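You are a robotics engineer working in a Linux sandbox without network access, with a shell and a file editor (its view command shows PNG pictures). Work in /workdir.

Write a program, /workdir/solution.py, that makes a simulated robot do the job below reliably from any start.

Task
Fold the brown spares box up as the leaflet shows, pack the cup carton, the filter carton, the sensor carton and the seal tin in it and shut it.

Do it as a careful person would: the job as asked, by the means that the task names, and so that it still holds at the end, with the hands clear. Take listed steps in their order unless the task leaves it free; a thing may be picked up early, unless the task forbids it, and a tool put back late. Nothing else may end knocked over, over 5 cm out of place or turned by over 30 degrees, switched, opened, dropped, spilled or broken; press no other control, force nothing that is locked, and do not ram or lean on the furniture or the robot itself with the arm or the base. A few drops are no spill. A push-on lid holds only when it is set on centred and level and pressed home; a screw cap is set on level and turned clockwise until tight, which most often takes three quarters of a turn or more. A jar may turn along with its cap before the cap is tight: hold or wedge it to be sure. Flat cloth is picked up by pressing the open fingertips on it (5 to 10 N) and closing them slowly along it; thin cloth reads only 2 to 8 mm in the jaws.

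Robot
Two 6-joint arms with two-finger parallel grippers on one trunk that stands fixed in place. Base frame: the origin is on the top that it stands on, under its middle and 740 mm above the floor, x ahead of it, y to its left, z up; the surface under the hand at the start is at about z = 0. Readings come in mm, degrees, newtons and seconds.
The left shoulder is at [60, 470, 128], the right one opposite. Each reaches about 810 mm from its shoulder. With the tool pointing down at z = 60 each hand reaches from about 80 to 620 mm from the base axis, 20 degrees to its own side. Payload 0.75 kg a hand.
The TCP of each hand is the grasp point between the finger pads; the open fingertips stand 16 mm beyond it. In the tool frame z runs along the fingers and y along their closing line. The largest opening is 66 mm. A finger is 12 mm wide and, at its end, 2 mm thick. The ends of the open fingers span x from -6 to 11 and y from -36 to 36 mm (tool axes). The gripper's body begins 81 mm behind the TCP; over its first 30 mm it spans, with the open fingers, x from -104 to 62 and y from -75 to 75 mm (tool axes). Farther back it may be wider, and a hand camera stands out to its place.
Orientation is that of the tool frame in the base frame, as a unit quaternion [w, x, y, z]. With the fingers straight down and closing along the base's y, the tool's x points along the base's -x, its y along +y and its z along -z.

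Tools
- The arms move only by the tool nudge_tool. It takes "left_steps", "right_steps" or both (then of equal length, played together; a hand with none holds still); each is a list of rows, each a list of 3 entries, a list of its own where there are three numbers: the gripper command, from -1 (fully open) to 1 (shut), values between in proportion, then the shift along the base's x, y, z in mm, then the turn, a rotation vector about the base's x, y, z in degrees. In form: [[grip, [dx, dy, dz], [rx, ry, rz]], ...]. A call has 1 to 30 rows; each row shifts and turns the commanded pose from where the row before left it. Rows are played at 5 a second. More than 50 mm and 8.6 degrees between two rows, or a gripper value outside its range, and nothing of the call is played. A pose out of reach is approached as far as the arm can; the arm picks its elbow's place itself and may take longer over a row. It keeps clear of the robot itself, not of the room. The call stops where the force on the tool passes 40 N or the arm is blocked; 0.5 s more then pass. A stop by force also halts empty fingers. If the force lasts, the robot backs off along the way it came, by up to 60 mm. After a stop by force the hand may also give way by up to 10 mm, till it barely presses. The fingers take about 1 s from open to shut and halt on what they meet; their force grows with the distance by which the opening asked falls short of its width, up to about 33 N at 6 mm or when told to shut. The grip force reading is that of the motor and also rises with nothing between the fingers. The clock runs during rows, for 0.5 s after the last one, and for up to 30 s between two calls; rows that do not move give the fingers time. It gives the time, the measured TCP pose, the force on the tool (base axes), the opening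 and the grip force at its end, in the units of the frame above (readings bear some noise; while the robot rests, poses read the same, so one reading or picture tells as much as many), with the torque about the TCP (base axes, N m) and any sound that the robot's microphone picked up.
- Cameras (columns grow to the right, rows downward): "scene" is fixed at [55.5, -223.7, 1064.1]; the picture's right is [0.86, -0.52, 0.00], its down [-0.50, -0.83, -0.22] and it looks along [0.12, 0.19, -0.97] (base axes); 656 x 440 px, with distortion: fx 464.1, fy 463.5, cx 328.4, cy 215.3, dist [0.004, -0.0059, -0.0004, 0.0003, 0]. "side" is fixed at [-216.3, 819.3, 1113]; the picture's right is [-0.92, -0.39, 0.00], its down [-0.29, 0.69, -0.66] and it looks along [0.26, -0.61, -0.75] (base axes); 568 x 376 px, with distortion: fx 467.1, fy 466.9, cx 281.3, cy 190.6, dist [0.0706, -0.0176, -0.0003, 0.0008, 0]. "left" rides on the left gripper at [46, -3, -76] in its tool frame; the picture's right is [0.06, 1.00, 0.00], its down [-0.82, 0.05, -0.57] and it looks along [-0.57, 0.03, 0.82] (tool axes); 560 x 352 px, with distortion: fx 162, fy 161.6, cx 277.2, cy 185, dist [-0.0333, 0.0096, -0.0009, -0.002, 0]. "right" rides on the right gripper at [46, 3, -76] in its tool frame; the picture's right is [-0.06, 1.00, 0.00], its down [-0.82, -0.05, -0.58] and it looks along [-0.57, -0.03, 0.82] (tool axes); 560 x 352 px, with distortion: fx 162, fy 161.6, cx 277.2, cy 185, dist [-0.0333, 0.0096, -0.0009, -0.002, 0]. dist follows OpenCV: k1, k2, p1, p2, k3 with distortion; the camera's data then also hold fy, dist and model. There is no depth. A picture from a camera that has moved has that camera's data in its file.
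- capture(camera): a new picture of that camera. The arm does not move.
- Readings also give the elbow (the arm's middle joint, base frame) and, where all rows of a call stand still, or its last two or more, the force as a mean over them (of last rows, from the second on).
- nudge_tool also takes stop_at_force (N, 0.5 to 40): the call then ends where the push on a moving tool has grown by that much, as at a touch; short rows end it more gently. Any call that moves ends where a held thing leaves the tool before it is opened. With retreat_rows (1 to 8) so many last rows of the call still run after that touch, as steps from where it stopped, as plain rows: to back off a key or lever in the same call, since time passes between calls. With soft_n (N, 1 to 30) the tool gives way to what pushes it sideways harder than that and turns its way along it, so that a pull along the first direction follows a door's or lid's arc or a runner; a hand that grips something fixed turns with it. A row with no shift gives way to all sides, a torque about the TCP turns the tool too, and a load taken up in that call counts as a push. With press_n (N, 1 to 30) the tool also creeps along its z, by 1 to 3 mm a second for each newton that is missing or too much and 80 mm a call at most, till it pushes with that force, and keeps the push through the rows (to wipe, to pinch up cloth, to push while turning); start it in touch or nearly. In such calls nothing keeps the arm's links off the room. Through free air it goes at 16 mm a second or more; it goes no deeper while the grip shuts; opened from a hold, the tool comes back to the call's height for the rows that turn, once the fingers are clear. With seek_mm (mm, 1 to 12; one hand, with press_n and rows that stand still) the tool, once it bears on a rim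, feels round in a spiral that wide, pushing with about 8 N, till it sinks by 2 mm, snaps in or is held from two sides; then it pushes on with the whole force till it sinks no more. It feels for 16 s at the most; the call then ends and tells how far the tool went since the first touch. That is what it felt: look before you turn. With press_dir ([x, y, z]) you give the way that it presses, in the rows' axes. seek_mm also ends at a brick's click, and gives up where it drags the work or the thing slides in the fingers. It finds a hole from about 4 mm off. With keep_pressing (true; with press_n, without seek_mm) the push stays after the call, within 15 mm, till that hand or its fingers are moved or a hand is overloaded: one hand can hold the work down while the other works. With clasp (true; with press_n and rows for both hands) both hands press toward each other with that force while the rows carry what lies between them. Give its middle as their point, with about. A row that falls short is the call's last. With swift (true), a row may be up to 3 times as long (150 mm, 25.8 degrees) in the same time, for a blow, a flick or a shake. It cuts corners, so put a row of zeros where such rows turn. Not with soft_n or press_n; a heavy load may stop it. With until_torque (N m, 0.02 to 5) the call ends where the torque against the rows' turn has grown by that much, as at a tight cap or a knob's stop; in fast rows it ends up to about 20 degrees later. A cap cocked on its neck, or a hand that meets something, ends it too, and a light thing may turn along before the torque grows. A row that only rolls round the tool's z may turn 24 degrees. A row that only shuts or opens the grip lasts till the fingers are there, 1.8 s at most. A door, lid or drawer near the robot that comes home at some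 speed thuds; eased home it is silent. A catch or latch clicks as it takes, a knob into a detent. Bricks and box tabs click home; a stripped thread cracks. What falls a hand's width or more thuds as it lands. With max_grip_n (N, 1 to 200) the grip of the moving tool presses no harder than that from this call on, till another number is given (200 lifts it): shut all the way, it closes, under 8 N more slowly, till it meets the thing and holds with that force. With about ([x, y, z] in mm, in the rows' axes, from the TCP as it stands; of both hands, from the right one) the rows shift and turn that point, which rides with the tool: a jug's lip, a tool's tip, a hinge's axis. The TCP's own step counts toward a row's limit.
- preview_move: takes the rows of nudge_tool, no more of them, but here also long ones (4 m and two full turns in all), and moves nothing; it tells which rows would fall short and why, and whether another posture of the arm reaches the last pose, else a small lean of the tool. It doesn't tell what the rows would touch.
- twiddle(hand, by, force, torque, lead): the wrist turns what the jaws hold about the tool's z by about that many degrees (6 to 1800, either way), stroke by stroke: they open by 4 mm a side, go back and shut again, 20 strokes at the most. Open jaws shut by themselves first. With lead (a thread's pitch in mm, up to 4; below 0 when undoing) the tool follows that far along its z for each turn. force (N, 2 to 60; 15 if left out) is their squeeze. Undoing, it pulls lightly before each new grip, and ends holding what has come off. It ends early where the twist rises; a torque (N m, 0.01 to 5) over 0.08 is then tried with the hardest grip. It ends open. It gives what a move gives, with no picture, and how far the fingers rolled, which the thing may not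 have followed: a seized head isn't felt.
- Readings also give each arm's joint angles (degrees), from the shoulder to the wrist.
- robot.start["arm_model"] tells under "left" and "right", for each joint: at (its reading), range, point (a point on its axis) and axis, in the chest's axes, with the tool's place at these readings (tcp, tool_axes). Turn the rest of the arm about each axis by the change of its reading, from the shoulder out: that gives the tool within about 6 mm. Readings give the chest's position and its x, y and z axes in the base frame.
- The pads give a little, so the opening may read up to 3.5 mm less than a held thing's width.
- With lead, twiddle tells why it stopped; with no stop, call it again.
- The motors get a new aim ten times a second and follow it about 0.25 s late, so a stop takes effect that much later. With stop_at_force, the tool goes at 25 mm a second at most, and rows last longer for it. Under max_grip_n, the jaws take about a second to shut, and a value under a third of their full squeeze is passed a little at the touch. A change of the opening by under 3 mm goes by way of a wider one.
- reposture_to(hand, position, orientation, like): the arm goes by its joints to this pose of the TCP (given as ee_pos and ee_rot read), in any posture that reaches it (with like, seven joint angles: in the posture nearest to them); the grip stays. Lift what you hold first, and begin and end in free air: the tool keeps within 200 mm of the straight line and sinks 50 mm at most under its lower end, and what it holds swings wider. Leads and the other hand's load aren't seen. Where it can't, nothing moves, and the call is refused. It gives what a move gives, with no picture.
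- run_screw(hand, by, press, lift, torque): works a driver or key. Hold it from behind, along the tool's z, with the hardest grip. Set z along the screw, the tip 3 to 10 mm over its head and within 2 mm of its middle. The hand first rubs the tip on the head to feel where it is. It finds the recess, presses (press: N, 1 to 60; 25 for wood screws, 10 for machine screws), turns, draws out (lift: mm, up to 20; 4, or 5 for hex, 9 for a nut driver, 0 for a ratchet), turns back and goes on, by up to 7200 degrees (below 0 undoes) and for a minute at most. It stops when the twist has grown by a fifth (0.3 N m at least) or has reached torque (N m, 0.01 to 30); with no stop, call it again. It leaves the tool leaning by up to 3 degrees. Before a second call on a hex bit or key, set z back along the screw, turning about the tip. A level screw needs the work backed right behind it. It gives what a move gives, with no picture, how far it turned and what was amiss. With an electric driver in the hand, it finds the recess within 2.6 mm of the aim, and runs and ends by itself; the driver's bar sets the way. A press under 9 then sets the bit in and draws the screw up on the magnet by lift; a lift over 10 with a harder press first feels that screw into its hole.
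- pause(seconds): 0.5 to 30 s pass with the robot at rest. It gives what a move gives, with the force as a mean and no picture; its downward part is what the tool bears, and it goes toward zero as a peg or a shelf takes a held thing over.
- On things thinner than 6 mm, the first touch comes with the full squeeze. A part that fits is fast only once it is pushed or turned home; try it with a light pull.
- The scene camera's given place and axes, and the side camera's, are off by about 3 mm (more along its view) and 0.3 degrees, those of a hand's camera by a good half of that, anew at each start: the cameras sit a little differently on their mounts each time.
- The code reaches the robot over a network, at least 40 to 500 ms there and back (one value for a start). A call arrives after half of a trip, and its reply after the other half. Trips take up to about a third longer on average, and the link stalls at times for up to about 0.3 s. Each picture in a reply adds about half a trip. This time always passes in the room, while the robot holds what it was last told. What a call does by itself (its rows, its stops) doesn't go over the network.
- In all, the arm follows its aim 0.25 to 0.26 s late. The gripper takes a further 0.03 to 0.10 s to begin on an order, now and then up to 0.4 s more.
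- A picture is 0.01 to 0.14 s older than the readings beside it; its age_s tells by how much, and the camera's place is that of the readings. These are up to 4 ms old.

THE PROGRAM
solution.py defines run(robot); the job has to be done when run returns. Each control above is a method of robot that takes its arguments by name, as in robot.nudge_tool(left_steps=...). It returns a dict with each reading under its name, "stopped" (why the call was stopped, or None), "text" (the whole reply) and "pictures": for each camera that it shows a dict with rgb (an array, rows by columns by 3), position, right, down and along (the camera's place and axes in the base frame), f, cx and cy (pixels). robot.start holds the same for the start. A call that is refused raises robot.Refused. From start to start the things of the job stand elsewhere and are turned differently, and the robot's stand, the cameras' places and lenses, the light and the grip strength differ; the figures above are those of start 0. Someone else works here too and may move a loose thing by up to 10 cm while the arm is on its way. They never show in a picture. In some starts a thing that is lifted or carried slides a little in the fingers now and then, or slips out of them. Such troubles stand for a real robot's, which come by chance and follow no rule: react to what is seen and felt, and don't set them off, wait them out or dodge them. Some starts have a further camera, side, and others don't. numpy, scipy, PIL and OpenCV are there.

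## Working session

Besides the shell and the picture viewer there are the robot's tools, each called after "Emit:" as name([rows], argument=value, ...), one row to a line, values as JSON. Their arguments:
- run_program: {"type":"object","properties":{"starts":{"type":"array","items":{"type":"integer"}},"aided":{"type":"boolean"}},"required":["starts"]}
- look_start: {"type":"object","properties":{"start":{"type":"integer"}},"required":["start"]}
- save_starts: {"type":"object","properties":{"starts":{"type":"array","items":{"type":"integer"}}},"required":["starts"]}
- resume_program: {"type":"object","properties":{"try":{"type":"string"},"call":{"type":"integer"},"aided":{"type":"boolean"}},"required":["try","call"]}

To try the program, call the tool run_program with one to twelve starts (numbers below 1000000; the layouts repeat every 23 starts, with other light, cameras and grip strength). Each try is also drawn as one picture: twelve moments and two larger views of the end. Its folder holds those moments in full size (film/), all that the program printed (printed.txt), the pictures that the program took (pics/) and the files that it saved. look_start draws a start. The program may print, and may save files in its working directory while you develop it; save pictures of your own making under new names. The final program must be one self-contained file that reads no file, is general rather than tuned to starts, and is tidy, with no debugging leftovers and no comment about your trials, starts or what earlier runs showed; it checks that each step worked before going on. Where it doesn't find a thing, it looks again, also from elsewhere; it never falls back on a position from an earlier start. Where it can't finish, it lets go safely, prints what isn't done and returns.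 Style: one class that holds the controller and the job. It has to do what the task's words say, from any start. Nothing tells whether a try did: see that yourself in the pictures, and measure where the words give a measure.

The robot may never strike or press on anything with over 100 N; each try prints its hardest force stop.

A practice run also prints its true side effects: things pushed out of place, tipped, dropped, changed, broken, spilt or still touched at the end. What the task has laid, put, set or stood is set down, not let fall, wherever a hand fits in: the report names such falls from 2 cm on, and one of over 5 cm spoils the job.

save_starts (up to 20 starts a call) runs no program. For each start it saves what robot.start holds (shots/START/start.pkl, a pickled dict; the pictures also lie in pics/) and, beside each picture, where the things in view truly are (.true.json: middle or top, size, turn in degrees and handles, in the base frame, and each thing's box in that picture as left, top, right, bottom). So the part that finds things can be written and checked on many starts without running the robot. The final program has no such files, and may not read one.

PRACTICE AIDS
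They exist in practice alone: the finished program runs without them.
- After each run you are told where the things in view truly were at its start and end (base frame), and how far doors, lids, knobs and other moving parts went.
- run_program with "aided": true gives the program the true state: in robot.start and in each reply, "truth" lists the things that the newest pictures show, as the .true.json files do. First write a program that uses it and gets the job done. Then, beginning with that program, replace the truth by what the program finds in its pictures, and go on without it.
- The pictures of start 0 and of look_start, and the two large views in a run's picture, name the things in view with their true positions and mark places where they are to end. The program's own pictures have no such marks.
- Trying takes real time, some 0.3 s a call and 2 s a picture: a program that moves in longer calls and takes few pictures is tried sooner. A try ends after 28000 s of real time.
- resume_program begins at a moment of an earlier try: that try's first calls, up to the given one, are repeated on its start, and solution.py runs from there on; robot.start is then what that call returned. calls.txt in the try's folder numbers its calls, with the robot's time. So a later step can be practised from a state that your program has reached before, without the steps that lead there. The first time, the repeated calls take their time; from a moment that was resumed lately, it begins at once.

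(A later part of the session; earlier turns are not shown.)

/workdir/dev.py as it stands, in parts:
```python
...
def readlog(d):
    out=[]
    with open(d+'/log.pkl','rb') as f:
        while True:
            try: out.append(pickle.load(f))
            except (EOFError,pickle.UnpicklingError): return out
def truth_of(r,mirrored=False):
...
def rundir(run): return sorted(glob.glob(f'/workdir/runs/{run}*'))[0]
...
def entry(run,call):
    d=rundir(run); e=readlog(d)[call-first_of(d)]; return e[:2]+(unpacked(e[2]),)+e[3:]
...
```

```bash
cd /workdir; cat dev.py; echo; python3 show.py 042_start20 168 222
```

```text
import pickle, numpy as np, time, sys, glob, os, cv2, copy, traceback
from PIL import Image
np.set_printoptions(precision=1,suppress=True,linewidth=200)
def source(parts=None):
    return ''.join(open(f).read() for f in sorted(glob.glob('/workdir/src/*.py')))
import types; sys.modules['job']=types.ModuleType('job'); G=sys.modules['job'].__dict__
SRC=globals().get('FROZEN') or source()
exec(compile(SRC,'<job>','exec'),G); globals().update({k:v for k,v in G.items() if not k.startswith('__') and k!='run'})
import linecache; linecache.cache['<job>']=(len(SRC),None,SRC.splitlines(True),'<job>')
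TN={'front':'front wall','rim':'wall top','inner':'inner wall','back':'back wall','lid':'lid','flap':'lid flap'}
for s,n in (('+','right'),('-','left')): TN.update({'side'+s:n+' side','front ear'+s:n+' front ear','back ear'+s:n+' back ear','wing'+s:n+' lid wing'})
def where():
    f=sys._getframe(); out=[]
    while f:
        if f.f_code.co_filename=='<job>' and f.f_code.co_name not in ('run','attempt','play','<listcomp>'): out.append((f.f_code.co_name,f.f_lineno-f.f_code.co_firstlineno))
        f=f.f_back
    return out[::-1]
def packed(r):
    r=dict(r); r['pictures']={n:{**p,'rgb':cv2.imencode('.png',np.ascontiguousarray(p['rgb']),[cv2.IMWRITE_PNG_COMPRESSION,1])[1]} for n,p in r.get('pictures',{}).items()}; return r
def unpacked(r):
    r=dict(r); r['pictures']={n:{**p,'rgb':cv2.imdecode(p['rgb'],1) if p['rgb'].ndim<3 else p['rgb']} for n,p in r.get('pictures',{}).items()}; return r
class Rec:
    def __init__(s,robot):
        s.robot=robot; s.start=robot.start; s.Refused=robot.Refused; s.f=open('log.pkl','wb'); s.n=0; s.last=robot.start; s.job=None; s.time=robot.start.get('time_s',0)
        s.keep=getattr(robot,'mock',0) is not True
        pickle.dump(('start',{},packed(robot.start),None,[]),s.f)
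    def __getattr__(s,n):
        def f(**k):
            r=getattr(s.robot,n)(**k); s.n+=1; s.last=r
            if 'time_s' in r: s.time=r['time_s']
            if r.get('stopped') and s.job: s.job.log('STOP',r['stopped'][:110],where()[:3])
            if s.keep: pickle.dump((n,k,packed(r),s.job.snap() if s.job else None,where()),s.f); s.f.flush()
            return r
        return f
def readlog(d):
    out=[]
    with open(d+'/log.pkl','rb') as f:
        while True:
            try: out.append(pickle.load(f))
            except (EOFError,pickle.UnpicklingError): return out
def truth_of(r,mirrored=False):
    T={t['name']:t for t in r.get('truth',[])}; out={}
    for k,n in TN.items():
        if mirrored: k=k.translate(str.maketrans('+-','-+'))
        if 'brown spares box '+n in T: out[k]=T['brown spares box '+n]['now']
    if 'brown spares box' in T:
        b=T['brown spares box']; out['box']=[b['centre'][0],b['centre'][1],b['yaw'],b['tilt'],b['centre'][2]]
        if mirrored: out['box'][1]*=-1; out['box'][2]=(360-b['yaw'])%360-180
    return out
def short(k): return k.replace('front ear','fe').replace('back ear','be').replace('side','s').replace('wing','w')
class Dev(BoxJob):
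    def __init__(s,robot,record=True):
        s.out=open('out.txt','a') if record else sys.stdout
        super().__init__(Rec(robot) if record else robot)
        s.first=0; s.last_step=99
        if record: s.robot.job=s; open('src.txt','w').write(SRC)
    def log(s,*a): print(f'[{getattr(s.robot,"n",0)}]',*a,file=s.out,flush=True)
    def snap(s): return {k:v for k,v in s.__dict__.items() if k not in ('robot','out','edges','first','last_step') and not callable(v)}
    def truth(s): return truth_of(s.robot.last,s.mirrored)
    def errors(s):
        t=s.truth(); b=t.pop('box',None)
        return (f"dbox {s.state[SLOT['box']]-b[:3]} " if b else '')+' '.join(f'{short(k)} {s.angle(k):.0f}/{v:.0f}' for k,v in t.items() if abs(v-s.angle(k))>3.5)
    def steps(s): return list(super().steps())[s.first:s.last_step]
    def attempt(s,stage,step,arguments,creases):
        i=[x[2:4] for x in BoxJob.steps(s)].index((step,arguments))
        pickle.dump((s.robot.n,s.snap()),open(f'ck_{i}.pkl','wb')); s.index=i
        s.log('STEP',i,step.__name__,*arguments,'t',round(s.robot.time),'box',s.state[SLOT['box']])
        super().attempt(stage,step,arguments,creases)
        t=s.truth()
        if creases and t: s.log('  done',' '.join(f'{short(k)} {s.angle(k):.0f}/{t.get(k,np.nan):.0f}' for k in creases))
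    def look(s,*hands,doubtful=()):
        before={h:s.fingertip(h) for h in hands}; t0=time.process_time(); moved=super().look(*hands,doubtful=doubtful)
        s.log('  look',*[f'{h[0]} {s.fingertip(h)-before[h]}' for h in hands],f'moved {moved:.0f} cpu {time.process_time()-t0:.1f}',s.errors())
        return moved
    def resume(s,run,step,last=99):
        n,d=pickle.load(open(glob.glob(f'/workdir/runs/{run}*/ck_{step}.pkl')[0],'rb')); s.__dict__.update(d); s.robot.n=n; s.first=step; s.last_step=last; s.index=step-1
        open('first.txt','w').write(str(n)); s.begin=lambda:None; return s
    def load(s,run,call):
        e=entry(run,call); s.__dict__.update(e[3]); s.robot.n=call; open('first.txt','w').write(str(call))
        if 'time_s' in e[2]: s.read(e[2])
        return s
    def run(s):
        try: super().run()
        except Exception: s.log('CRASH',traceback.format_exc()); print('crash')
        s.log('END t',round(s.robot.time),s.errors())
    def st(s,h,f=0,tag=''):
        t=s.truth(); b=t.pop('box',None); o=s.__dict__.setdefault('_told',{})
        ch=' '.join(f"{short(k)}={v:.0f}" for k,v in t.items() if abs(v-o.get(k,0))>1.4); o.update({k:v for k,v in t.items() if abs(v-o.get(k,0))>1.4})
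        s.log(tag,h[0],'tip',s.fingertip(h,f),'F',s.force[h].round(),'w',s.width[h],'box',b and [int(x) for x in b[:4]],ch)
    def draw(s,view,state=None):
        im=view['rgb'].clip(0,255).astype(np.uint8).copy()
        e=s.seen_edges(view,s.state if state is None else state)
        for p,b in zip(e['pixels'],e['behind']):
            if b>.99: im[int(round(p[1])),int(round(p[0]))]=(0,0,255)
        return im
def grid(ims,cols,path,scale=1):
    h=max(i.shape[0] for i in ims); w=max(i.shape[1] for i in ims)
    o=np.zeros(((len(ims)+cols-1)//cols*h,cols*w,3),np.uint8)
    for k,i in enumerate(ims): o[k//cols*h:k//cols*h+i.shape[0],k%cols*w:k%cols*w+i.shape[1]]=i
    if scale!=1: o=cv2.resize(o,None,fx=scale,fy=scale,interpolation=cv2.INTER_CUBIC if scale>1 else cv2.INTER_AREA)
    Image.fromarray(o).save(path)
class Fake:
    def __init__(s,start): s.start=start; s.last=start; s.n=0
def shot(n): return pickle.load(open(f'/workdir/shots/{n}/start.pkl','rb'))
def lastrun(k=1): return sorted(glob.glob('/workdir/runs/*'))[-k]
def rundir(run): return sorted(glob.glob(f'/workdir/runs/{run}*'))[0]
Z=np.zeros(3); A=np.array
def hull_points(opening):
    secs=[(16,-2.6,9.4,0,2),(8,-6,11.5,0,4.5),(0,-9,14,.5,7.5),(-20,-17,17,2,16),(-40,-28,27,4,26),(-75,-28,27,5,27)]
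    P=[]
    for z in np.arange(16,-76,-4.):
        c=[np.interp(-z,[-s[0] for s in secs],[s[k] for s in secs]) for k in range(1,5)]
        for x in np.linspace(c[0],c[1],5):
            for y in (c[2],(c[2]+c[3])/2,c[3]): P+=[(x,opening/2+y,z),(x,-opening/2-y,z)]
    n=len(P)
    for lo,hi in (((-40,-75,-105),(35,75,-75)),((40,-12,-95),(62,12,-73)),((-120,-25,-148),(-40,25,-100)),((-38,-38,-230),(38,38,-105))):
        P+=[(x,y,z) for x in np.linspace(lo[0],hi[0],6) for y in np.linspace(lo[1],hi[1],11) for z in np.linspace(lo[2],hi[2],4)]
    return np.array(P),n
def panel_gaps(j,pts,state=None):
    out={}
    for name,(sh,R) in j.frames(state,local=True).items():
        l=(pts-sh)@R; c=j.outline(name); s=np.roll(c,-1,0)-c; n=unit(np.stack([s[:,1],-s[:,0]],1))
        d=np.maximum(((l[:,None,:2]-c)*n).sum(2).max(1),0); e=np.maximum(np.abs(l[:,2]-1.5)-1.5,0); out[name]=np.hypot(d,e)
    return out
def first_of(d): return int(open(d+'/first.txt').read()) if os.path.exists(d+'/first.txt') else 0
def entry(run,call):
    d=rundir(run); e=readlog(d)[call-first_of(d)]; return e[:2]+(unpacked(e[2]),)+e[3:]
def job_at(e,start=None):
    """a controller as it was just after the call of this log entry"""
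    j=Dev.__new__(Dev); j.out=sys.stdout; j.robot=Fake(e[2]); j.edges=j.edge_points(); j.clicks=0; j.__dict__.update(copy.deepcopy(e[3]))
    if 'left_ee_pos' in e[2]: j.read(e[2])
    return j

168 fold_ear17.twist8 r [-68.9 -74.3 78.2] err[1 -2 1] F[0 -1 -8] w17.7 box[206 94 -2 0] s-=84 fe-=80
169 fold_front4.withdraw1.let_go5 l [-0.3 103.9 13.6] err[1 1 0] F[-1 1 -10] w0.2 box[206 95 -2 0]
170 fold_front4.withdraw1.let_go6 l [3.3 136. 57.4] err[0 2 -1] F[-2 0 -10] w0.2 box[206 95 -2 0]
171 fold_front4.withdraw2.travel35 l [62.9 101.9 279.] err[2 -2 -1] F[-7 10 -10] w0.2 box[206 95 -2 0] s+=85 fe+=81
172 fold_front5.prepare11.travel35 r [50.2 -193.5 49.4] err[0 2 2] F[7 10 -4] w0.0 box[206 95 -2 0]
174 nt5.prepare12.look3.capture2.wait1 box[206 95 -2 0]
176 front6.tip_box7.prepare11.travel35 l [95.6 43.2 72.5] err[-1 0 1] F[2 -3 5] w30.0 box[206 95 -2 0]
178 ox7.prepare12.look3.capture2.wait1 box[206 95 -2 0]
180 fold_front6.tip_box8 l [96.3 17.4 22.6] err[0 0 0] F[-7 8 3] w30.0 box[206 95 -2 0]
181 fold_front6.tip_box9 l [96.9 15.7 23.] err[0 -1 0] F[-5 7 2] w2.0 box[206 94 -2 0] s+=90
182 fold_front6.tip_box11 l [94.9 24.6 64.7] err[-2 1 -1] F[10 -9 -4] w2.0 box[204 99 -1 10] back=2 s+=85
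183 fold_front7 r [51. -152. 7.2] err[1 -2 0] F[-5 -10 5] w0.0 box[204 99 -1 10]
184 fold_front8 l [94.9 19.5 22.7] err[-2 3 0] F[9 -6 20] w2.0 box[204 98 -3 0] front=18 rim=10 inner=9 back=0 s+=90
185 fold_front9 r [49.1 -123.8 53.7] err[-1 -1 -2] F[-6 -12 0] w0.0 box[203 99 -3 0] front=43 fe+=87
188 fold_front11.look3.capture2.wait1 box[203 99 -3 0]
190 fold_front15 r [50.5 -111.9 68.1] err[1 0 -1] F[-5 -11 0] w0.0 box[203 99 -3 0] front=57 rim=8 inner=7 fe+=88 fe-=82
191 fold_front15 r [49.2 -102.3 76.4] err[-1 -1 -2] F[-6 -13 -1] w19.8 box[203 99 -3 0] front=72 rim=6 inner=5 fe-=85
192 fold_front15 r [48.9 -90.8 75.7] err[-1 -1 -1] F[-5 -14 0] w50.0 box[203 99 -3 0] front=88 fe+=90 fe-=89
193 fold_front15 r [49.2 -66.7 59.5] err[-1 0 -2] F[-5 -15 4] w63.3 box[203 99 -3 0] front=91 rim=37 inner=13 fe+=94 s-=79 fe-=96
194 fold_front15 r [48. -50.8 39.] err[-2 0 -1] F[-2 -9 5] w54.9 box[203 100 -3 0] front=89 rim=78 inner=11 fe+=90 s-=87
195 fold_front15 r [48.2 -51.3 28.] err[-2 0 -2] F[-5 -15 5] w48.0 box[203 100 -3 0] rim=98 inner=13 s-=90 fe-=93
196 fold_front15 r [48. -59.2 19.5] err[-2 -3 -5] F[-7 -12 4] w45.9 box[203 100 -3 0] inner=36
197 fold_front15 r [48.9 -63. 15.7] err[-1 -4 -4] F[-7 -14 3] w36.6 box[203 100 -3 0] inner=53 fe-=90
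198 fold_front15 r [49.4 -62.5 15.6] err[-1 -1 -1] F[-6 -13 1] w28.0 box[203 99 -3 0] inner=59
199 fold_front17.release3 l [94.1 18.2 23.1] err[-2 1 1] F[10 -7 -3] w30.3 box[204 93 -2 0] rim=96 inner=55 be+=74
200 fold_front17.release4 l [93.9 45.6 69.2] err[-2 2 -1] F[4 -5 -6] w30.3 box[206 93 -3 0]
201 fold_front18.withdraw2.travel35 l [64.6 95.8 278.7] err[0 -2 -1] F[-7 8 -10] w30.3 box[206 93 -3 0] inner=58
202 fold_front19.lock_front8 r [48.7 -61.1 6.8] err[-4 1 0] F[2 2 4] w33.8 box[202 95 -2 0] inner=55
203 fold_front19.lock_front9 r [50.1 -74.7 8.] err[-3 0 1] F[6 19 -2] w39.8 box[203 89 -3 2] front=69 rim=37 inner=58 s+=85 fe+=86 s-=84 fe-=86
204 fold_front19.lock_front12 r [52.4 -73.1 8.9] err[-1 2 2] F[-6 -18 1] w38.1 box[207 98 -3 2] front=61 rim=33 inner=67 back=2 s+=83 fe+=84 s-=81 fe-=83
205 fold_front19.lock_front12 r [52.4 -74.1 7.3] err[-1 1 0] F[-6 -18 1] w36.8 box[207 101 -3 1] front=57 rim=30 inner=72 fe+=82 fe-=82
206 fold_front19.lock_front12 r [52.3 -74.4 6.3] err[-1 0 -1] F[-6 -18 0] w35.7 box[207 104 -3 1] front=54 rim=33 inner=69 s-=80 fe-=80
207 back_off8.reposture5 box[207 104 -3 1]
208 back_off7.release3 r [52.4 -73. 4.6] err[0 1 -2] F[-3 -12 0] w66.0 box[207 105 -3 0] front=51 rim=44 inner=40 back=-0 fe+=81
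209 back_off7.release4 r [52.3 -71.8 60.3] err[0 2 -1] F[-1 0 -7] w66.0 box[207 105 -3 0]
210 back_off8.reposture5 box[207 105 -3 0]
211 back_off9.park3.withdraw2.travel35 r [203.2 -442.8 280.4] err[-3 0 -1] F[12 6 6] w66.0 box[207 105 -3 0]
212 back_off9.park3.withdraw2.travel35 l [169.4 257.8 276.] err[-1 0 -4] F[8 -4 5] w30.3 box[207 105 -3 0]
217 _box5.slide_blank15.hold3.travel35 l [48.8 225. 63.] err[2 -3 1] F[10 -5 1] w0.0 box[207 105 -3 0]
218 bring_box5.slide_blank15.hold4 l [60.3 218. 13.5] err[0 -2 1] F[1 -3 6] w0.0 box[207 105 -3 0]
219 bring_box5.slide_blank15.hold5 l [58. 219.9 2.6] err[-2 0 -2] F[11 -5 12] w0.0 box[206 105 -3 0]
220 _box5.slide_blank15.hold3.travel35 r [35. -53.7 64.2] err[8 0 2] F[-1 -16 3] w0.0 box[205 106 -3 0] front=59 rim=60 inner=44 s+=81 fe+=85 fe-=88
221 bring_box5.slide_blank15.hold4 r [35.5 -37.5 48.4] err[-4 7 36] F[-10 -25 27] w0.0 box[205 106 -3 0] front=74 inner=59 s+=92 fe+=104 fe-=103
222 bring_box5.slide_blank15.hold5 r [37.3 -32.8 47.9] err[-3 12 43] F[-1 -4 1] w0.3 box[206 106 -3 0] front=76 inner=56 STOP
```

```bash
cd /workdir; python3 show.py 042_start0 207 226; echo; python3 show.py 042_start5 255 275; echo; python3 show.py 042_start7 220 240
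```

```text
207 fold_front15 r [48.3 -114. 67.6] err[-2 -2 -2] F[-6 -13 -1] w0.0 box[197 101 -1 0] front=56 rim=9 inner=8 s+=91 fe+=88 be+=81 fe-=83 be-=81
208 fold_front15 r [49. -103.8 75.2] err[-1 -3 -3] F[-6 -13 -1] w19.8 box[197 101 -1 1] front=73 rim=6 inner=5 fe-=86
209 fold_front15 r [48.5 -91.8 74.9] err[-1 -2 -2] F[-4 -14 1] w50.2 box[197 101 -1 0] front=89 fe-=89
210 fold_front15 r [48.9 -69.1 59.2] err[-1 -2 -2] F[-5 -16 3] w64.0 box[197 101 -1 0] front=91 rim=37 inner=13 fe+=93 fe-=94
211 fold_front15 r [48. -52.3 37.2] err[-2 -2 -3] F[-4 -12 4] w55.7 box[196 101 -1 0] rim=79 inner=11 fe+=90 s-=87 fe-=96
212 fold_front15 r [48.1 -52. 28.] err[-2 -1 -2] F[5 12 2] w51.1 box[196 102 -1 0] rim=97 s-=90 fe-=93 STOP
213 fold_front15 l [95.9 16. 23.7] err[0 6 1] F[-2 3 1] w1.6 r [46.8 -51.3 26.7] err[-3 0 -3] F[3 8 4] w50.2 box[196 102 -2 0] fe-=92 STOP
214 fold_front15 l [96.1 16.2 23.4] err[0 6 0] F[0 8 22] w1.6 r [47.1 -52.2 24.4] err[-3 -1 -5] F[-5 -11 5] w46.6 box[196 103 -2 0] rim=99 inner=17 fe-=90
215 fold_front15 r [47.3 -60.8 15.6] err[-3 -5 -9] F[-7 -13 4] w45.3 box[196 103 -2 0] inner=40
216 fold_front15 r [48.8 -64.8 10.9] err[-1 -6 -9] F[-7 -13 3] w36.7 box[196 103 -2 0] inner=56
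217 fold_front15 r [48.7 -63.5 12.] err[-1 -2 -5] F[-6 -11 1] w28.2 box[196 101 -1 0] inner=59
218 fold_front17.release3 l [98.3 15.3 23.6] err[3 0 0] F[1 -2 -7] w30.3 box[195 96 1 0] front=89 rim=97 inner=61
219 fold_front17.release4 l [95.1 43.9 68.7] err[0 2 -3] F[6 -7 -5] w30.3 box[196 96 0 0]
220 fold_front18.withdraw2.travel35 l [75.5 96.4 276.1] err[1 -4 -4] F[-7 10 -11] w30.3 box[197 96 -1 0]
221 fold_front19.lock_front8 r [51. -64.3 4.7] err[-1 -1 -2] F[5 11 14] w33.9 box[196 95 -1 0] rim=96 inner=54
222 fold_front19.lock_front9 r [52.5 -66.6 7.3] err[1 9 0] F[-1 -6 0] w24.6 box[197 97 -1 0] rim=82 inner=80 STOP
223 fold_front19.lock_front9 l [75. 97. 276.7] err[1 -4 -4] F[2 -2 1] w30.3 r [51.4 -74.9 7.1] err[-1 1 0] F[5 18 -1] w8.1 box[196 96 -1 0] rim=70 inner=110 s+=89
224 fold_front19.lock_front16 r [49.9 -73.7 60.3] err[-2 1 -2] F[4 11 -3] w4.6 box[197 95 0 0] inner=108
225 fold_front19.lock_front17 r [50.1 -73.6 62.] err[-2 1 0] F[-1 -3 -6] w4.6 box[197 96 0 0] s-=89
226 fold_front19.lock_front8 r [48.5 -69. 4.5] err[-3 1 -3] F[3 6 11] w32.8 box[197 96 0 0]

255 fold_front15 r [48.7 -102.5 76.6] err[-1 -1 -2] F[-6 -13 -2] w19.4 box[210 92 0 0] front=72 fe-=86
256 fold_front15 r [48.1 -89.9 76.8] err[-2 0 0] F[-6 -12 0] w49.4 box[210 92 0 0] front=88 fe-=89
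257 fold_front15 r [48.7 -66.4 60.3] err[-1 0 -1] F[-5 -16 2] w63.9 box[210 92 0 0] front=91 rim=36 inner=13 fe-=94 fe+=91
258 fold_front15 r [47.5 -50.8 38.5] err[-2 0 -2] F[-4 -12 5] w55.5 box[210 92 0 0] front=89 rim=77 inner=12 s-=87 fe-=96
259 fold_front15 r [46.4 -50.7 27.3] err[-4 0 -2] F[-4 -12 3] w48.1 box[210 92 0 0] rim=98 inner=13 s-=91 fe-=93
260 fold_front15 r [46.3 -59. 19.5] err[-4 -3 -5] F[-6 -12 5] w45.8 box[210 92 0 0] inner=35 fe-=91
261 fold_front15 r [47.4 -63.2 14.2] err[-3 -4 -6] F[-7 -13 3] w36.2 box[210 92 0 0] inner=54
262 fold_front15 r [47.8 -62.9 14.6] err[-2 -1 -2] F[-7 -12 0] w27.9 box[210 92 0 0] inner=60 fe-=90
263 fold_front17.release3 l [98.5 15.4 24.] err[1 -1 1] F[-1 0 -9] w29.6 box[208 85 2 0] inner=59
264 fold_front17.release4 l [98.8 43.3 69.8] err[1 0 -2] F[7 -8 -4] w29.6 box[208 85 2 0]
265 fold_front18.withdraw2.travel35 l [62.4 103.5 282.6] err[2 0 0] F[-5 9 -9] w29.6 box[208 85 2 0]
266 fold_front19.lock_front8 r [45.8 -60.5 7.8] err[-3 1 1] F[3 4 7] w34.1 box[208 88 0 0] rim=96 inner=54
267 fold_front19.lock_front9 r [47.9 -74. 9.4] err[-1 0 2] F[6 16 -3] w8.4 box[209 86 1 0] rim=71 inner=109 s+=90
268 fold_front19.lock_front16 r [48.5 -71.4 68.3] err[0 2 6] F[8 21 0] w4.3 box[210 85 1 0]
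269 fold_front19.lock_front17 r [48.5 -73.3 65.6] err[0 0 4] F[4 9 -4] w4.3 box[209 84 1 0] s-=88
270 fold_front19.lock_front8 r [44.4 -69.5 4.4] err[-4 0 -3] F[1 4 4] w33.7 box[209 84 1 0]
271 fold_front19.lock_front9 r [48.8 -83. 9.6] err[0 -1 3] F[3 11 0] w8.6 box[211 77 0 0]
272 fold_front19.lock_front16 r [49.6 -83.7 66.5] err[1 -1 4] F[0 -1 -7] w5.1 box[211 76 0 0]
273 fold_front19.lock_front17 r [49.7 -83.1 65.5] err[1 0 4] F[0 -2 -7] w5.1 box[210 75 0 0]
274 fold_front19.lock_front8 r [45.5 -77.6 5.3] err[-3 1 -2] F[0 3 5] w33.7 box[210 75 0 0]
275 fold_front19.lock_front9 r [50.4 -92.1 10.3] err[2 -1 3] F[4 9 -1] w8.6 box[211 68 0 0]

220 fold_front15 r [47.7 -100.1 76.6] err[-2 1 -2] F[-5 -11 -2] w19.5 box[202 98 -3 0] front=75 rim=6 inner=5 fe-=86
221 fold_front15 r [48.4 -89.5 76.5] err[-2 0 0] F[-5 -12 -1] w50.4 box[202 98 -3 0] front=90 fe-=90 fe+=90
222 fold_front15 r [48.4 -66.9 59.5] err[-2 0 -2] F[-3 -15 4] w63.2 box[202 98 -3 0] rim=38 inner=13 s-=82 fe-=95 fe+=95
223 fold_front15 r [47.9 -50.7 36.2] err[-2 0 -4] F[-4 -14 5] w56.4 box[202 99 -3 0] rim=81 inner=11 s-=88 fe-=97 fe+=90
224 fold_front15 r [48. -51. 28.7] err[-2 0 -1] F[3 10 3] w51.6 box[202 99 -3 0] rim=97 s-=90 fe-=93 STOP
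225 fold_front15 l [97.9 15.8 23.7] err[-1 2 1] F[0 0 -1] w1.7 r [48.1 -52.4 27.7] err[-2 -1 -2] F[-1 3 2] w48.4 box[202 99 -3 0] inner=14 STOP
226 fold_front15 l [97.8 15.9 23.5] err[-1 2 1] F[3 -1 20] w1.7 r [48.8 -51.9 26.9] err[-1 -1 -3] F[-4 -16 8] w46.9 box[202 99 -3 0] rim=98 fe-=91
227 fold_front15 r [48.3 -59.6 15.3] err[-2 -4 -9] F[-5 -11 5] w46.2 box[202 99 -3 0] inner=40
228 fold_front15 r [48.8 -63.2 11.5] err[-1 -4 -8] F[-5 -13 3] w36.1 box[202 99 -3 0] inner=55
229 fold_front15 r [49. -62. 12.6] err[-1 0 -4] F[-4 -11 2] w27.7 box[202 99 -3 0] inner=60
230 fold_front17.release3 l [98.7 15.7 23.6] err[1 0 0] F[1 -2 -6] w29.8 box[203 92 -3 0] rim=96 inner=58 be+=65
231 fold_front17.release4 l [93.9 43.1 71.5] err[-3 1 0] F[8 -8 -5] w29.8 box[203 92 -3 0] inner=60
232 fold_front18.withdraw2.travel35 l [64.3 97.5 278.] err[-2 1 -2] F[0 -2 -7] w29.8 box[204 92 -3 0] rim=90 inner=66
233 fold_front19.lock_front8 r [49.3 -63.4 5.6] err[-2 1 -1] F[6 16 2] w36.4 box[201 92 -3 0] front=88 rim=84 inner=63 s-=89
234 fold_front19.lock_front9 r [52.8 -78.2 6.7] err[1 -1 0] F[2 9 0] w8.6 box[204 90 -3 0] front=90 rim=71 inner=109 s+=89
235 fold_front19.lock_front16 r [49.1 -77.4 61.1] err[-2 1 -1] F[1 6 -4] w3.2 box[204 89 -3 0] rim=76 inner=103
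236 fold_front19.lock_front17 r [48.9 -76.1 65.1] err[-3 2 3] F[0 -2 -7] w3.2 box[204 89 -3 0] rim=81 inner=98 CLICK
237 fold_front20 r [49.9 -103.6 86.3] err[1 -2 -4] F[5 18 -1] w65.4 box[204 89 -3 0]
239 fold_front22.look3.capture2.wait1 box[204 89 -3 0]
```

```bash
cd /workdir; grep -v "  look\|choose\|peck" runs/042_start7/out.txt | tail -25;  python3 show.py 042_start7 248 280
```

```text
[30] slide 19.0 [array([ 60. , 220. ,   4.5]), array([  40. , -150. ,    4.5])]
[82]   done s+ 86/84
[82] STEP 3 fold_side - t 157 box [201.7  97.9  -0.9]
[92] STOP stopped in row 12 (right hand): the held thing left the tool; the commanded pose is now the measured one [('fold_side', 17), ('start_side', 19), ('move', 4)]
[99] TROUBLE the side did not come up
[146]   done s- 86/85
[146] STEP 4 fold_ear back + t 272 box [202.1  92.   -1.8]
[156]   done be+ 79/80
[156] STEP 5 fold_ear back - t 302 box [202.4  91.8  -1.8]
[166]   done be- 79/81
[166] STEP 6 fold_ear front + t 331 box [201.6  91.5  -1.7]
[182]   done fe+ 79/81
[182] STEP 7 fold_ear front - t 381 box [200.3  93.   -1.8]
[197]   done fe- 79/81
[197] STEP 8 fold_front t 425 box [200.2  94.6  -1.8]
[224] STOP stopped in row 5 (left hand): the held thing left the tool; the commanded pose is now the measured one [('fold_front', 15), ('move', 4)]
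[225] STOP stopped in row 1 (left hand): the held thing left the tool; the commanded pose is now the measured one [('fold_front', 15), ('move', 4)]
[240]   done front 90/90 rim 82/81 inner 97/98
[240] STEP 9 raise_back t 512 box [201.3  90.9  -2.6]
[270] STOP stopped in row 6 (right hand): the force on the tool passed its limit at 40 N (the readings are from after the [('raise_back', 20), ('move', 4)]
[270] TROUBLE stopped in row 6 (right hand): the force on the tool passed its limit at 40 N (the readings are from after the stop); the commanded pose is now the measured one
[281] TROUBLE the left hand has no room for its work
[290] TROUBLE the left hand has no room for its work
[299] TROUBLE the left hand has no room for its work
[303] END t 608 dbox [20.3 51.1 64.9] back 33/-2 lid 104/34 flap 16/3 be+ 77/69
248 bring_box5.draw_box12 r [3. -68.4 25.] err[3 0 -3] F[5 14 -3] w8.2 box[197 -2 3 0]
249 bring_box5.draw_box13.release3 r [4.6 -68.6 23.6] err[2 0 -1] F[-3 -8 1] w34.0 box[197 -3 3 0]
250 bring_box5.draw_box13.release4 r [5.3 -68. 79.5] err[2 0 0] F[1 1 -8] w34.0 box[197 -3 3 0]
252 bring_box7.look3.capture2.wait1 box[197 -3 3 0]
254 raise_back13.withdraw2.travel35 r [63. -200.4 283.3] err[3 0 0] F[1 1 -6] w34.0 box[197 -3 3 0]
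255 raise_back14.prepare11.travel35 l [52.2 303.1 119.6] err[2 0 -3] F[11 0 -2] w65.8 box[197 -3 3 0]
257 k14.prepare12.look3.capture2.wait1 box[197 -3 3 0]
259 back15.tip_box7.prepare11.travel35 r [98.7 -8.1 71.3] err[2 2 0] F[1 1 6] w30.2 box[197 -3 3 0]
261 ox7.prepare12.look3.capture2.wait1 box[197 -3 3 0]
263 raise_back15.tip_box8 r [96.1 16.6 23.5] err[0 0 0] F[-6 -10 2] w30.2 box[197 -3 3 0]
264 raise_back15.tip_box9 r [96.6 18.8 23.] err[0 2 0] F[-6 -10 2] w1.8 box[197 -3 3 0]
265 raise_back15.tip_box11 r [95.5 6.5 42.8] err[-1 -2 -2] F[8 8 -5] w1.7 box[197 -11 3 13]
266 raise_back16 l [51.5 256.1 84.2] err[1 3 -4] F[1 2 7] w65.8 box[197 -11 3 13]
267 raise_back17 l [49.2 254.1 84.7] err[-1 1 -3] F[-2 1 2] w2.2 box[197 -11 3 13] back=-2 flap=20
268 raise_back19 r [93. 17.6 24.2] err[-4 1 1] F[2 5 16] w1.8 box[193 -2 3 1] back=10 lid=16 flap=9
269 raise_back20 l [48.6 86.2 178.6] err[-1 48 -10] F[-7 24 -21] w1.8 box[191 -6 4 5] back=12 lid=86 flap=-5 be+=68
270 raise_back20 l [51.6 50.5 167.2] err[2 13 -21] F[6 -20 6] w1.9 box[192 -8 5 7] back=5 lid=106 flap=-12 s+=91 STOP
271 back_off8.reposture5 box[192 -8 5 7]
272 back_off7.release3 r [92.5 17. 32.4] err[1 3 2] F[0 0 -2] w18.0 box[196 -53 5 5] lid=91 flap=5
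273 back_off7.release4 r [92.5 -12.5 73.7] err[0 0 -5] F[8 10 -3] w18.0 box[196 -54 5 5]
274 back_off8.reposture5 box[196 -54 5 5]
275 back_off9.park3.withdraw2.travel35 l [207.8 334.7 285.1] err[0 -3 4] F[12 -5 8] w1.8 box[354 172 47 59] back=-2 lid=26 flap=2
276 back_off9.park3.withdraw2.travel35 r [162.9 -355.8 285.5] err[-2 2 3] F[1 0 -6] w18.0 box[354 173 47 59]
```

```bash
cd /workdir; python3 show.py 042_start0 255 275 | grep raise_back; echo; grep "STEP\|TROUB" runs/042_start5/out.txt | sed -n 10,16p;  python3 show.py 042_start5 276 330 | grep "raise_back\|lock_fr"; python3 - <<'E'
import json,glob
from dev import *
for r,c in (('042_start7',268),('042_start7',269),('042_start7',270)):
    e=entry(r,c); T={t['name']:t for t in e[2]['truth']}; print(T['brown spares box']); print(e[2]['text'][:300])
E
```

```text
256 raise_back15.tip_box8 r [97.9 19.4 26.4] err[1 2 3] F[-7 -11 2] w30.4 box[194 -1 3 0] be-=80
257 raise_back15.tip_box9 r [97.2 21.5 26.9] err[1 5 4] F[-6 -8 3] w2.1 box[196 -2 3 0]
258 raise_back15.tip_box11 r [96.9 7.4 45.6] err[0 -1 0] F[7 10 -2] w2.1 box[197 -10 3 12]
259 raise_back16 l [46.8 251.7 85.8] err[-3 -2 -2] F[1 2 7] w65.8 box[198 -10 2 12]
260 raise_back17 l [46.1 251.8 84.9] err[-4 -2 -3] F[1 -1 3] w1.8 box[198 -10 2 12] lid=2 flap=19
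261 raise_back19 r [94.3 19.3 26.7] err[-2 2 4] F[6 9 19] w2.0 box[193 -1 2 1] back=15 lid=11 flap=10
262 raise_back20 l [48.2 83.8 190.1] err[-2 46 2] F[-8 17 -8] w1.9 box[194 -3 1 2] back=48 lid=49 flap=-2 s+=90 be+=87
263 raise_back20 l [48.1 38.1 189.8] err[-2 0 2] F[-9 25 -10] w2.0 box[194 -3 1 2] back=65 lid=47 flap=-10
264 raise_back21.wait1 box[194 -4 2 2] be+=89
265 raise_back23 l [51.4 212.6 205.5] err[1 3 -8] F[0 -3 -8] w40.0 box[194 -4 2 2] back=31 lid=24 flap=-1
266 raise_back25.release3 r [95.6 19.6 27.8] err[1 3 1] F[3 4 -6] w30.4 box[192 -4 1 0]
267 raise_back25.release4 r [93.2 -12.7 68.7] err[-1 -3 -6] F[8 12 -4] w30.4 box[192 -4 1 0]
270 raise_back26.look3.capture2.wait1 box[192 -4 1 0]

[216] STEP 7 fold_ear front - t 482 box [210.   86.9   1.5]
[232] STEP 8 fold_front t 535 box [209.7  87.7   1.3]
[281] STEP 9 raise_back t 672 box [207.9  68.6   0.7]
[319] STEP 10 square_back t 750 box [188.6  -6.8   1.8]
[334] STEP 11 fold_wing - t 790 box [186.6  -9.6   1.5]
[376] STEP 12 fold_wing + t 899 box [197.3   1.   -2.6]
[400] STEP 13 fold_flap t 971 box [195.    1.5  -0.6]
276 fold_front19.lock_front16 r [47.1 -91.4 67.4] err[-2 0 5] F[1 2 -5] w4.8 box[211 67 0 0] rim=75 inner=104
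277 fold_front19.lock_front17 r [46.5 -90.7 66.1] err[-2 1 4] F[3 7 -3] w4.8 box[211 67 0 0] rim=80 inner=99 CLICK
295 raise_back13.withdraw2.travel35 r [56.6 -193.2 283.4] err[0 -1 1] F[-1 0 -8] w33.9 box[199 -5 3 0]
296 raise_back14.prepare11.travel35 l [49. 302.2 122.3] err[-1 0 0] F[8 -1 0] w65.3 box[199 -5 3 0]
304 raise_back15.tip_box8 r [94.9 18.4 22.5] err[-2 1 -1] F[-7 -11 2] w29.8 box[199 -5 3 0]
305 raise_back15.tip_box9 r [95.3 21. 23.5] err[-1 4 1] F[-5 -5 1] w2.0 box[198 -4 3 0]
306 raise_back15.tip_box11 r [95.8 7.2 44.2] err[-1 -1 -1] F[9 11 -5] w1.9 box[200 -13 3 14]
307 raise_back16 l [48.6 252.9 87.8] err[-1 -1 0] F[0 2 6] w65.3 box[200 -13 3 14]
308 raise_back17 l [48.6 252.3 86.3] err[-1 -1 -1] F[3 -4 1] w2.0 box[200 -13 3 14] back=-2 flap=20
309 raise_back19 r [91.6 19.3 24.8] err[-5 2 2] F[7 15 17] w1.9 box[194 -4 2 1] back=15 lid=10 flap=9
310 raise_back20 l [49.9 82.6 191.8] err[0 45 4] F[-6 16 -6] w1.9 box[194 -7 2 1] back=57 lid=39 flap=-2 be+=87
311 raise_back20 l [49.1 36.9 190.7] err[-1 -1 2] F[-7 20 -7] w2.0 box[194 -7 2 1] back=73 lid=36 flap=-9 s+=90
312 raise_back21.wait1 box[194 -8 2 1]
313 raise_back23 l [51.5 210.5 212.] err[2 1 -2] F[-2 -3 -7] w40.1 box[194 -9 2 1] back=36 lid=17 flap=-1
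314 raise_back25.release3 r [88.3 14.9 20.5] err[-3 -1 -2] F[5 7 -4] w30.4 box[191 -9 2 0]
315 raise_back25.release4 r [89.1 -12.5 70.6] err[-2 -1 0] F[8 12 -2] w30.4 box[191 -9 2 0]
318 raise_back26.look3.capture2.wait1 box[191 -9 2 0]
{'name': 'brown spares box', 'centre': [193.0, 2.0, 3.0], 'size': [193.0, 143.0, 3.0], 'yaw': 177.0, 'tilt': 1, 'foot_top_z': [0.0, 6.0]}
time_s: 556.3
left_ee_pos: [287.3, -12.0, 32.8]
left_ee_rot: [-0.173, -0.653, 0.714, -0.184]
left_contact_force: [2.1, -4.8, 15.9]
left_torque: [-0.3, 0.17, 0.29]
left_grip_width: 1.8
left_grasp_force: 32.0
left_joint angles: [59.2, 27.8, 0.0, 94.1, 26.4, 35.4, 125.5]
left_elbow: [160.7, 304.7, 366.
{'name': 'brown spares box', 'centre': [191.0, 6.0, 12.0], 'size': [193.0, 143.0, 3.0], 'yaw': 176.0, 'tilt': 5, 'foot_top_z': [0.0, 24.0]}
time_s: 563.1
left_ee_pos: [287.0, -9.7, 37.0]
left_ee_rot: [-0.174, -0.653, 0.715, -0.18]
left_contact_force: [-0.4, 3.2, 28.2]
left_torque: [-0.41, 0.32, -0.04]
left_grip_width: 2.1
left_grasp_force: 31.9
left_joint angles: [59.1, 27.2, 0.0, 94.2, 26.0, 36.4, 125.9]
left_elbow: [158.3, 307.4, 369.
{'name': 'brown spares box', 'centre': [192.0, 8.0, 16.0], 'size': [193.0, 143.0, 3.0], 'yaw': 175.0, 'tilt': 7, 'foot_top_z': [0.0, 32.0]}
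time_s: 565.1
left_ee_pos: [286.1, -8.5, 39.2]
left_ee_rot: [-0.172, -0.652, 0.717, -0.179]
left_contact_force: [-2.6, 5.3, -1.3]
left_torque: [-0.18, 0.02, -0.01]
left_grip_width: 2.0
left_grasp_force: 32.0
left_joint angles: [59.1, 26.9, 0.0, 94.2, 25.6, 36.9, 125.9]
left_elbow: [160.1, 306.3, 370
```

```bash
cd /workdir; ls runs | tail -20; ls runs/042_start7 runs/042_start7/film
```

```text
035_start0
035_start1
035_start2
035_start5
036_start2
037_start10
038_start10
039_start10
040_start0
040_start20
040_start5
040_start7
041_start0
041_start20
041_start5
041_start7
042_start0
042_start20
042_start5
042_start7
runs/042_start7:
calls.txt
ck_0.pkl
ck_1.pkl
ck_2.pkl
ck_3.pkl
ck_4.pkl
ck_5.pkl
ck_6.pkl
ck_7.pkl
ck_8.pkl
ck_9.pkl
film
film.png
log.pkl
out.txt
pics
printed.txt
solution.py
src.txt

runs/042_start7/film:
00_0s.png
01_44s.png
02_84s.png
03_134s.png
04_194s.png
05_267s.png
06_398s.png
07_440s.png
08_511s.png
09_541s.png
10_588s.png
11_608s.png
```

```bash
cd /workdir; python3 - <<'E'
from dev import *
for r,a,b in (('042_start7',197,271),('042_start20',168,210),('042_start0',184,265)):
    L=readlog(rundir(r)); m=L[5][3]['mirrored']; last=None
    print(r)
    for c in range(a,b):
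        t=truth_of(L[c][2],m)
        if 'back ear+' in t:
            v=[round(t.get(k,-999)) for k in ('side+','back ear+','side-','back ear-')]
            if last is None or abs(v[1]-last[1])>1 or abs(v[3]-last[3])>1: print(' ',c,[f'{n}{l}' for n,l in L[c][4]][-3:],v,np.round(t['box'])); last=v
E
```

```text
042_start7
  197 ['fold_ear17', 'twist8', 'move4'] [-999, 80, 85, 81] [203.  94.  -2.   0.   2.]
  201 ['fold_front5', 'prepare11', 'travel35'] [85, 80, 85, -999] [204.  93.  -2.   0.   2.]
  205 ['tip_box7', 'prepare11', 'travel35'] [85, 80, -999, 81] [204.  93.  -2.   0.   2.]
  222 ['fold_front15', 'move4'] [90, 80, 82, -999] [202.  98.  -3.   0.   2.]
  230 ['fold_front17', 'release3', 'move4'] [90, 65, 90, -999] [203.  92.  -3.   0.   2.]
  232 ['fold_front18', 'withdraw2', 'travel35'] [89, 65, 89, 80] [204.  92.  -3.   0.   2.]
  254 ['raise_back13', 'withdraw2', 'travel35'] [-999, 65, -999, -999] [197.  -3.   3.   0.   2.]
  255 ['raise_back14', 'prepare11', 'travel35'] [-999, 65, -999, 80] [197.  -3.   3.   0.   2.]
  259 ['tip_box7', 'prepare11', 'travel35'] [89, 65, -999, -999] [197.  -3.   3.   0.   2.]
  263 ['raise_back15', 'tip_box8', 'move4'] [89, 65, -999, 80] [197.  -3.   3.   0.   2.]
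  265 ['raise_back15', 'tip_box11', 'move4'] [89, 65, -999, -999] [197. -11.   3.  13.  17.]
  269 ['raise_back20', 'move4'] [88, 68, -999, -999] [191.  -6.   4.   5.  12.]
042_start20
  168 ['fold_ear17', 'twist8', 'move4'] [-999, 81, 84, 81] [206.  94.  -2.   0.   2.]
  172 ['fold_front5', 'prepare11', 'travel35'] [85, 81, 84, -999] [206.  95.  -2.   0.   2.]
  176 ['tip_box7', 'prepare11', 'travel35'] [85, 81, -999, 81] [206.  95.  -2.   0.   2.]
  183 ['fold_front7', 'move4'] [85, 81, -999, -999] [204.  99.  -1.  10.  38.]
  184 ['fold_front8', 'move4'] [90, 81, -999, 81] [204.  98.  -3.   0.   2.]
  193 ['fold_front15', 'move4'] [91, 81, 79, -999] [203.  99.  -3.   0.   2.]
  199 ['fold_front17', 'release3', 'move4'] [90, 74, 90, -999] [204.  93.  -2.   0.   2.]
  201 ['fold_front18', 'withdraw2', 'travel35'] [90, 74, 90, 81] [206.  93.  -3.   0.   2.]
042_start0
  184 ['fold_ear17', 'twist8', 'move4'] [-999, 81, 86, 81] [199.  94.  -2.   0.   2.]
  188 ['fold_front5', 'prepare11', 'travel35'] [84, 81, 86, -999] [196.  95.  -2.   0.   2.]
  192 ['tip_box7', 'prepare11', 'travel35'] [84, 81, -999, 81] [196.  95.  -2.   0.   2.]
  211 ['fold_front15', 'move4'] [91, 81, 87, -999] [196. 101.  -1.   0.   2.]
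  220 ['fold_front18', 'withdraw2', 'travel35'] [90, 80, 90, 81] [197.  96.  -1.   0.   2.]
  247 ['raise_back13', 'withdraw2', 'travel35'] [-999, 80, -999, -999] [194.  -1.   3.   0.   2.]
  248 ['raise_back14', 'prepare11', 'travel35'] [-999, 80, -999, 80] [194.  -1.   3.   0.   2.]
  252 ['tip_box7', 'prepare11', 'travel35'] [89, 80, -999, -999] [194.  -1.   3.   0.   2.]
  256 ['raise_back15', 'tip_box8', 'move4'] [89, 80, -999, 80] [194.  -1.   3.   0.   2.]
  258 ['raise_back15', 'tip_box11', 'move4'] [90, 80, -999, -999] [197. -10.   3.  12.  16.]
  262 ['raise_back20', 'move4'] [90, 87, -999, -999] [194.  -3.   1.   2.   5.]
  264 ['raise_back21', 'wait1'] [91, 89, -999, -999] [194.  -4.   2.   2.   5.]
```

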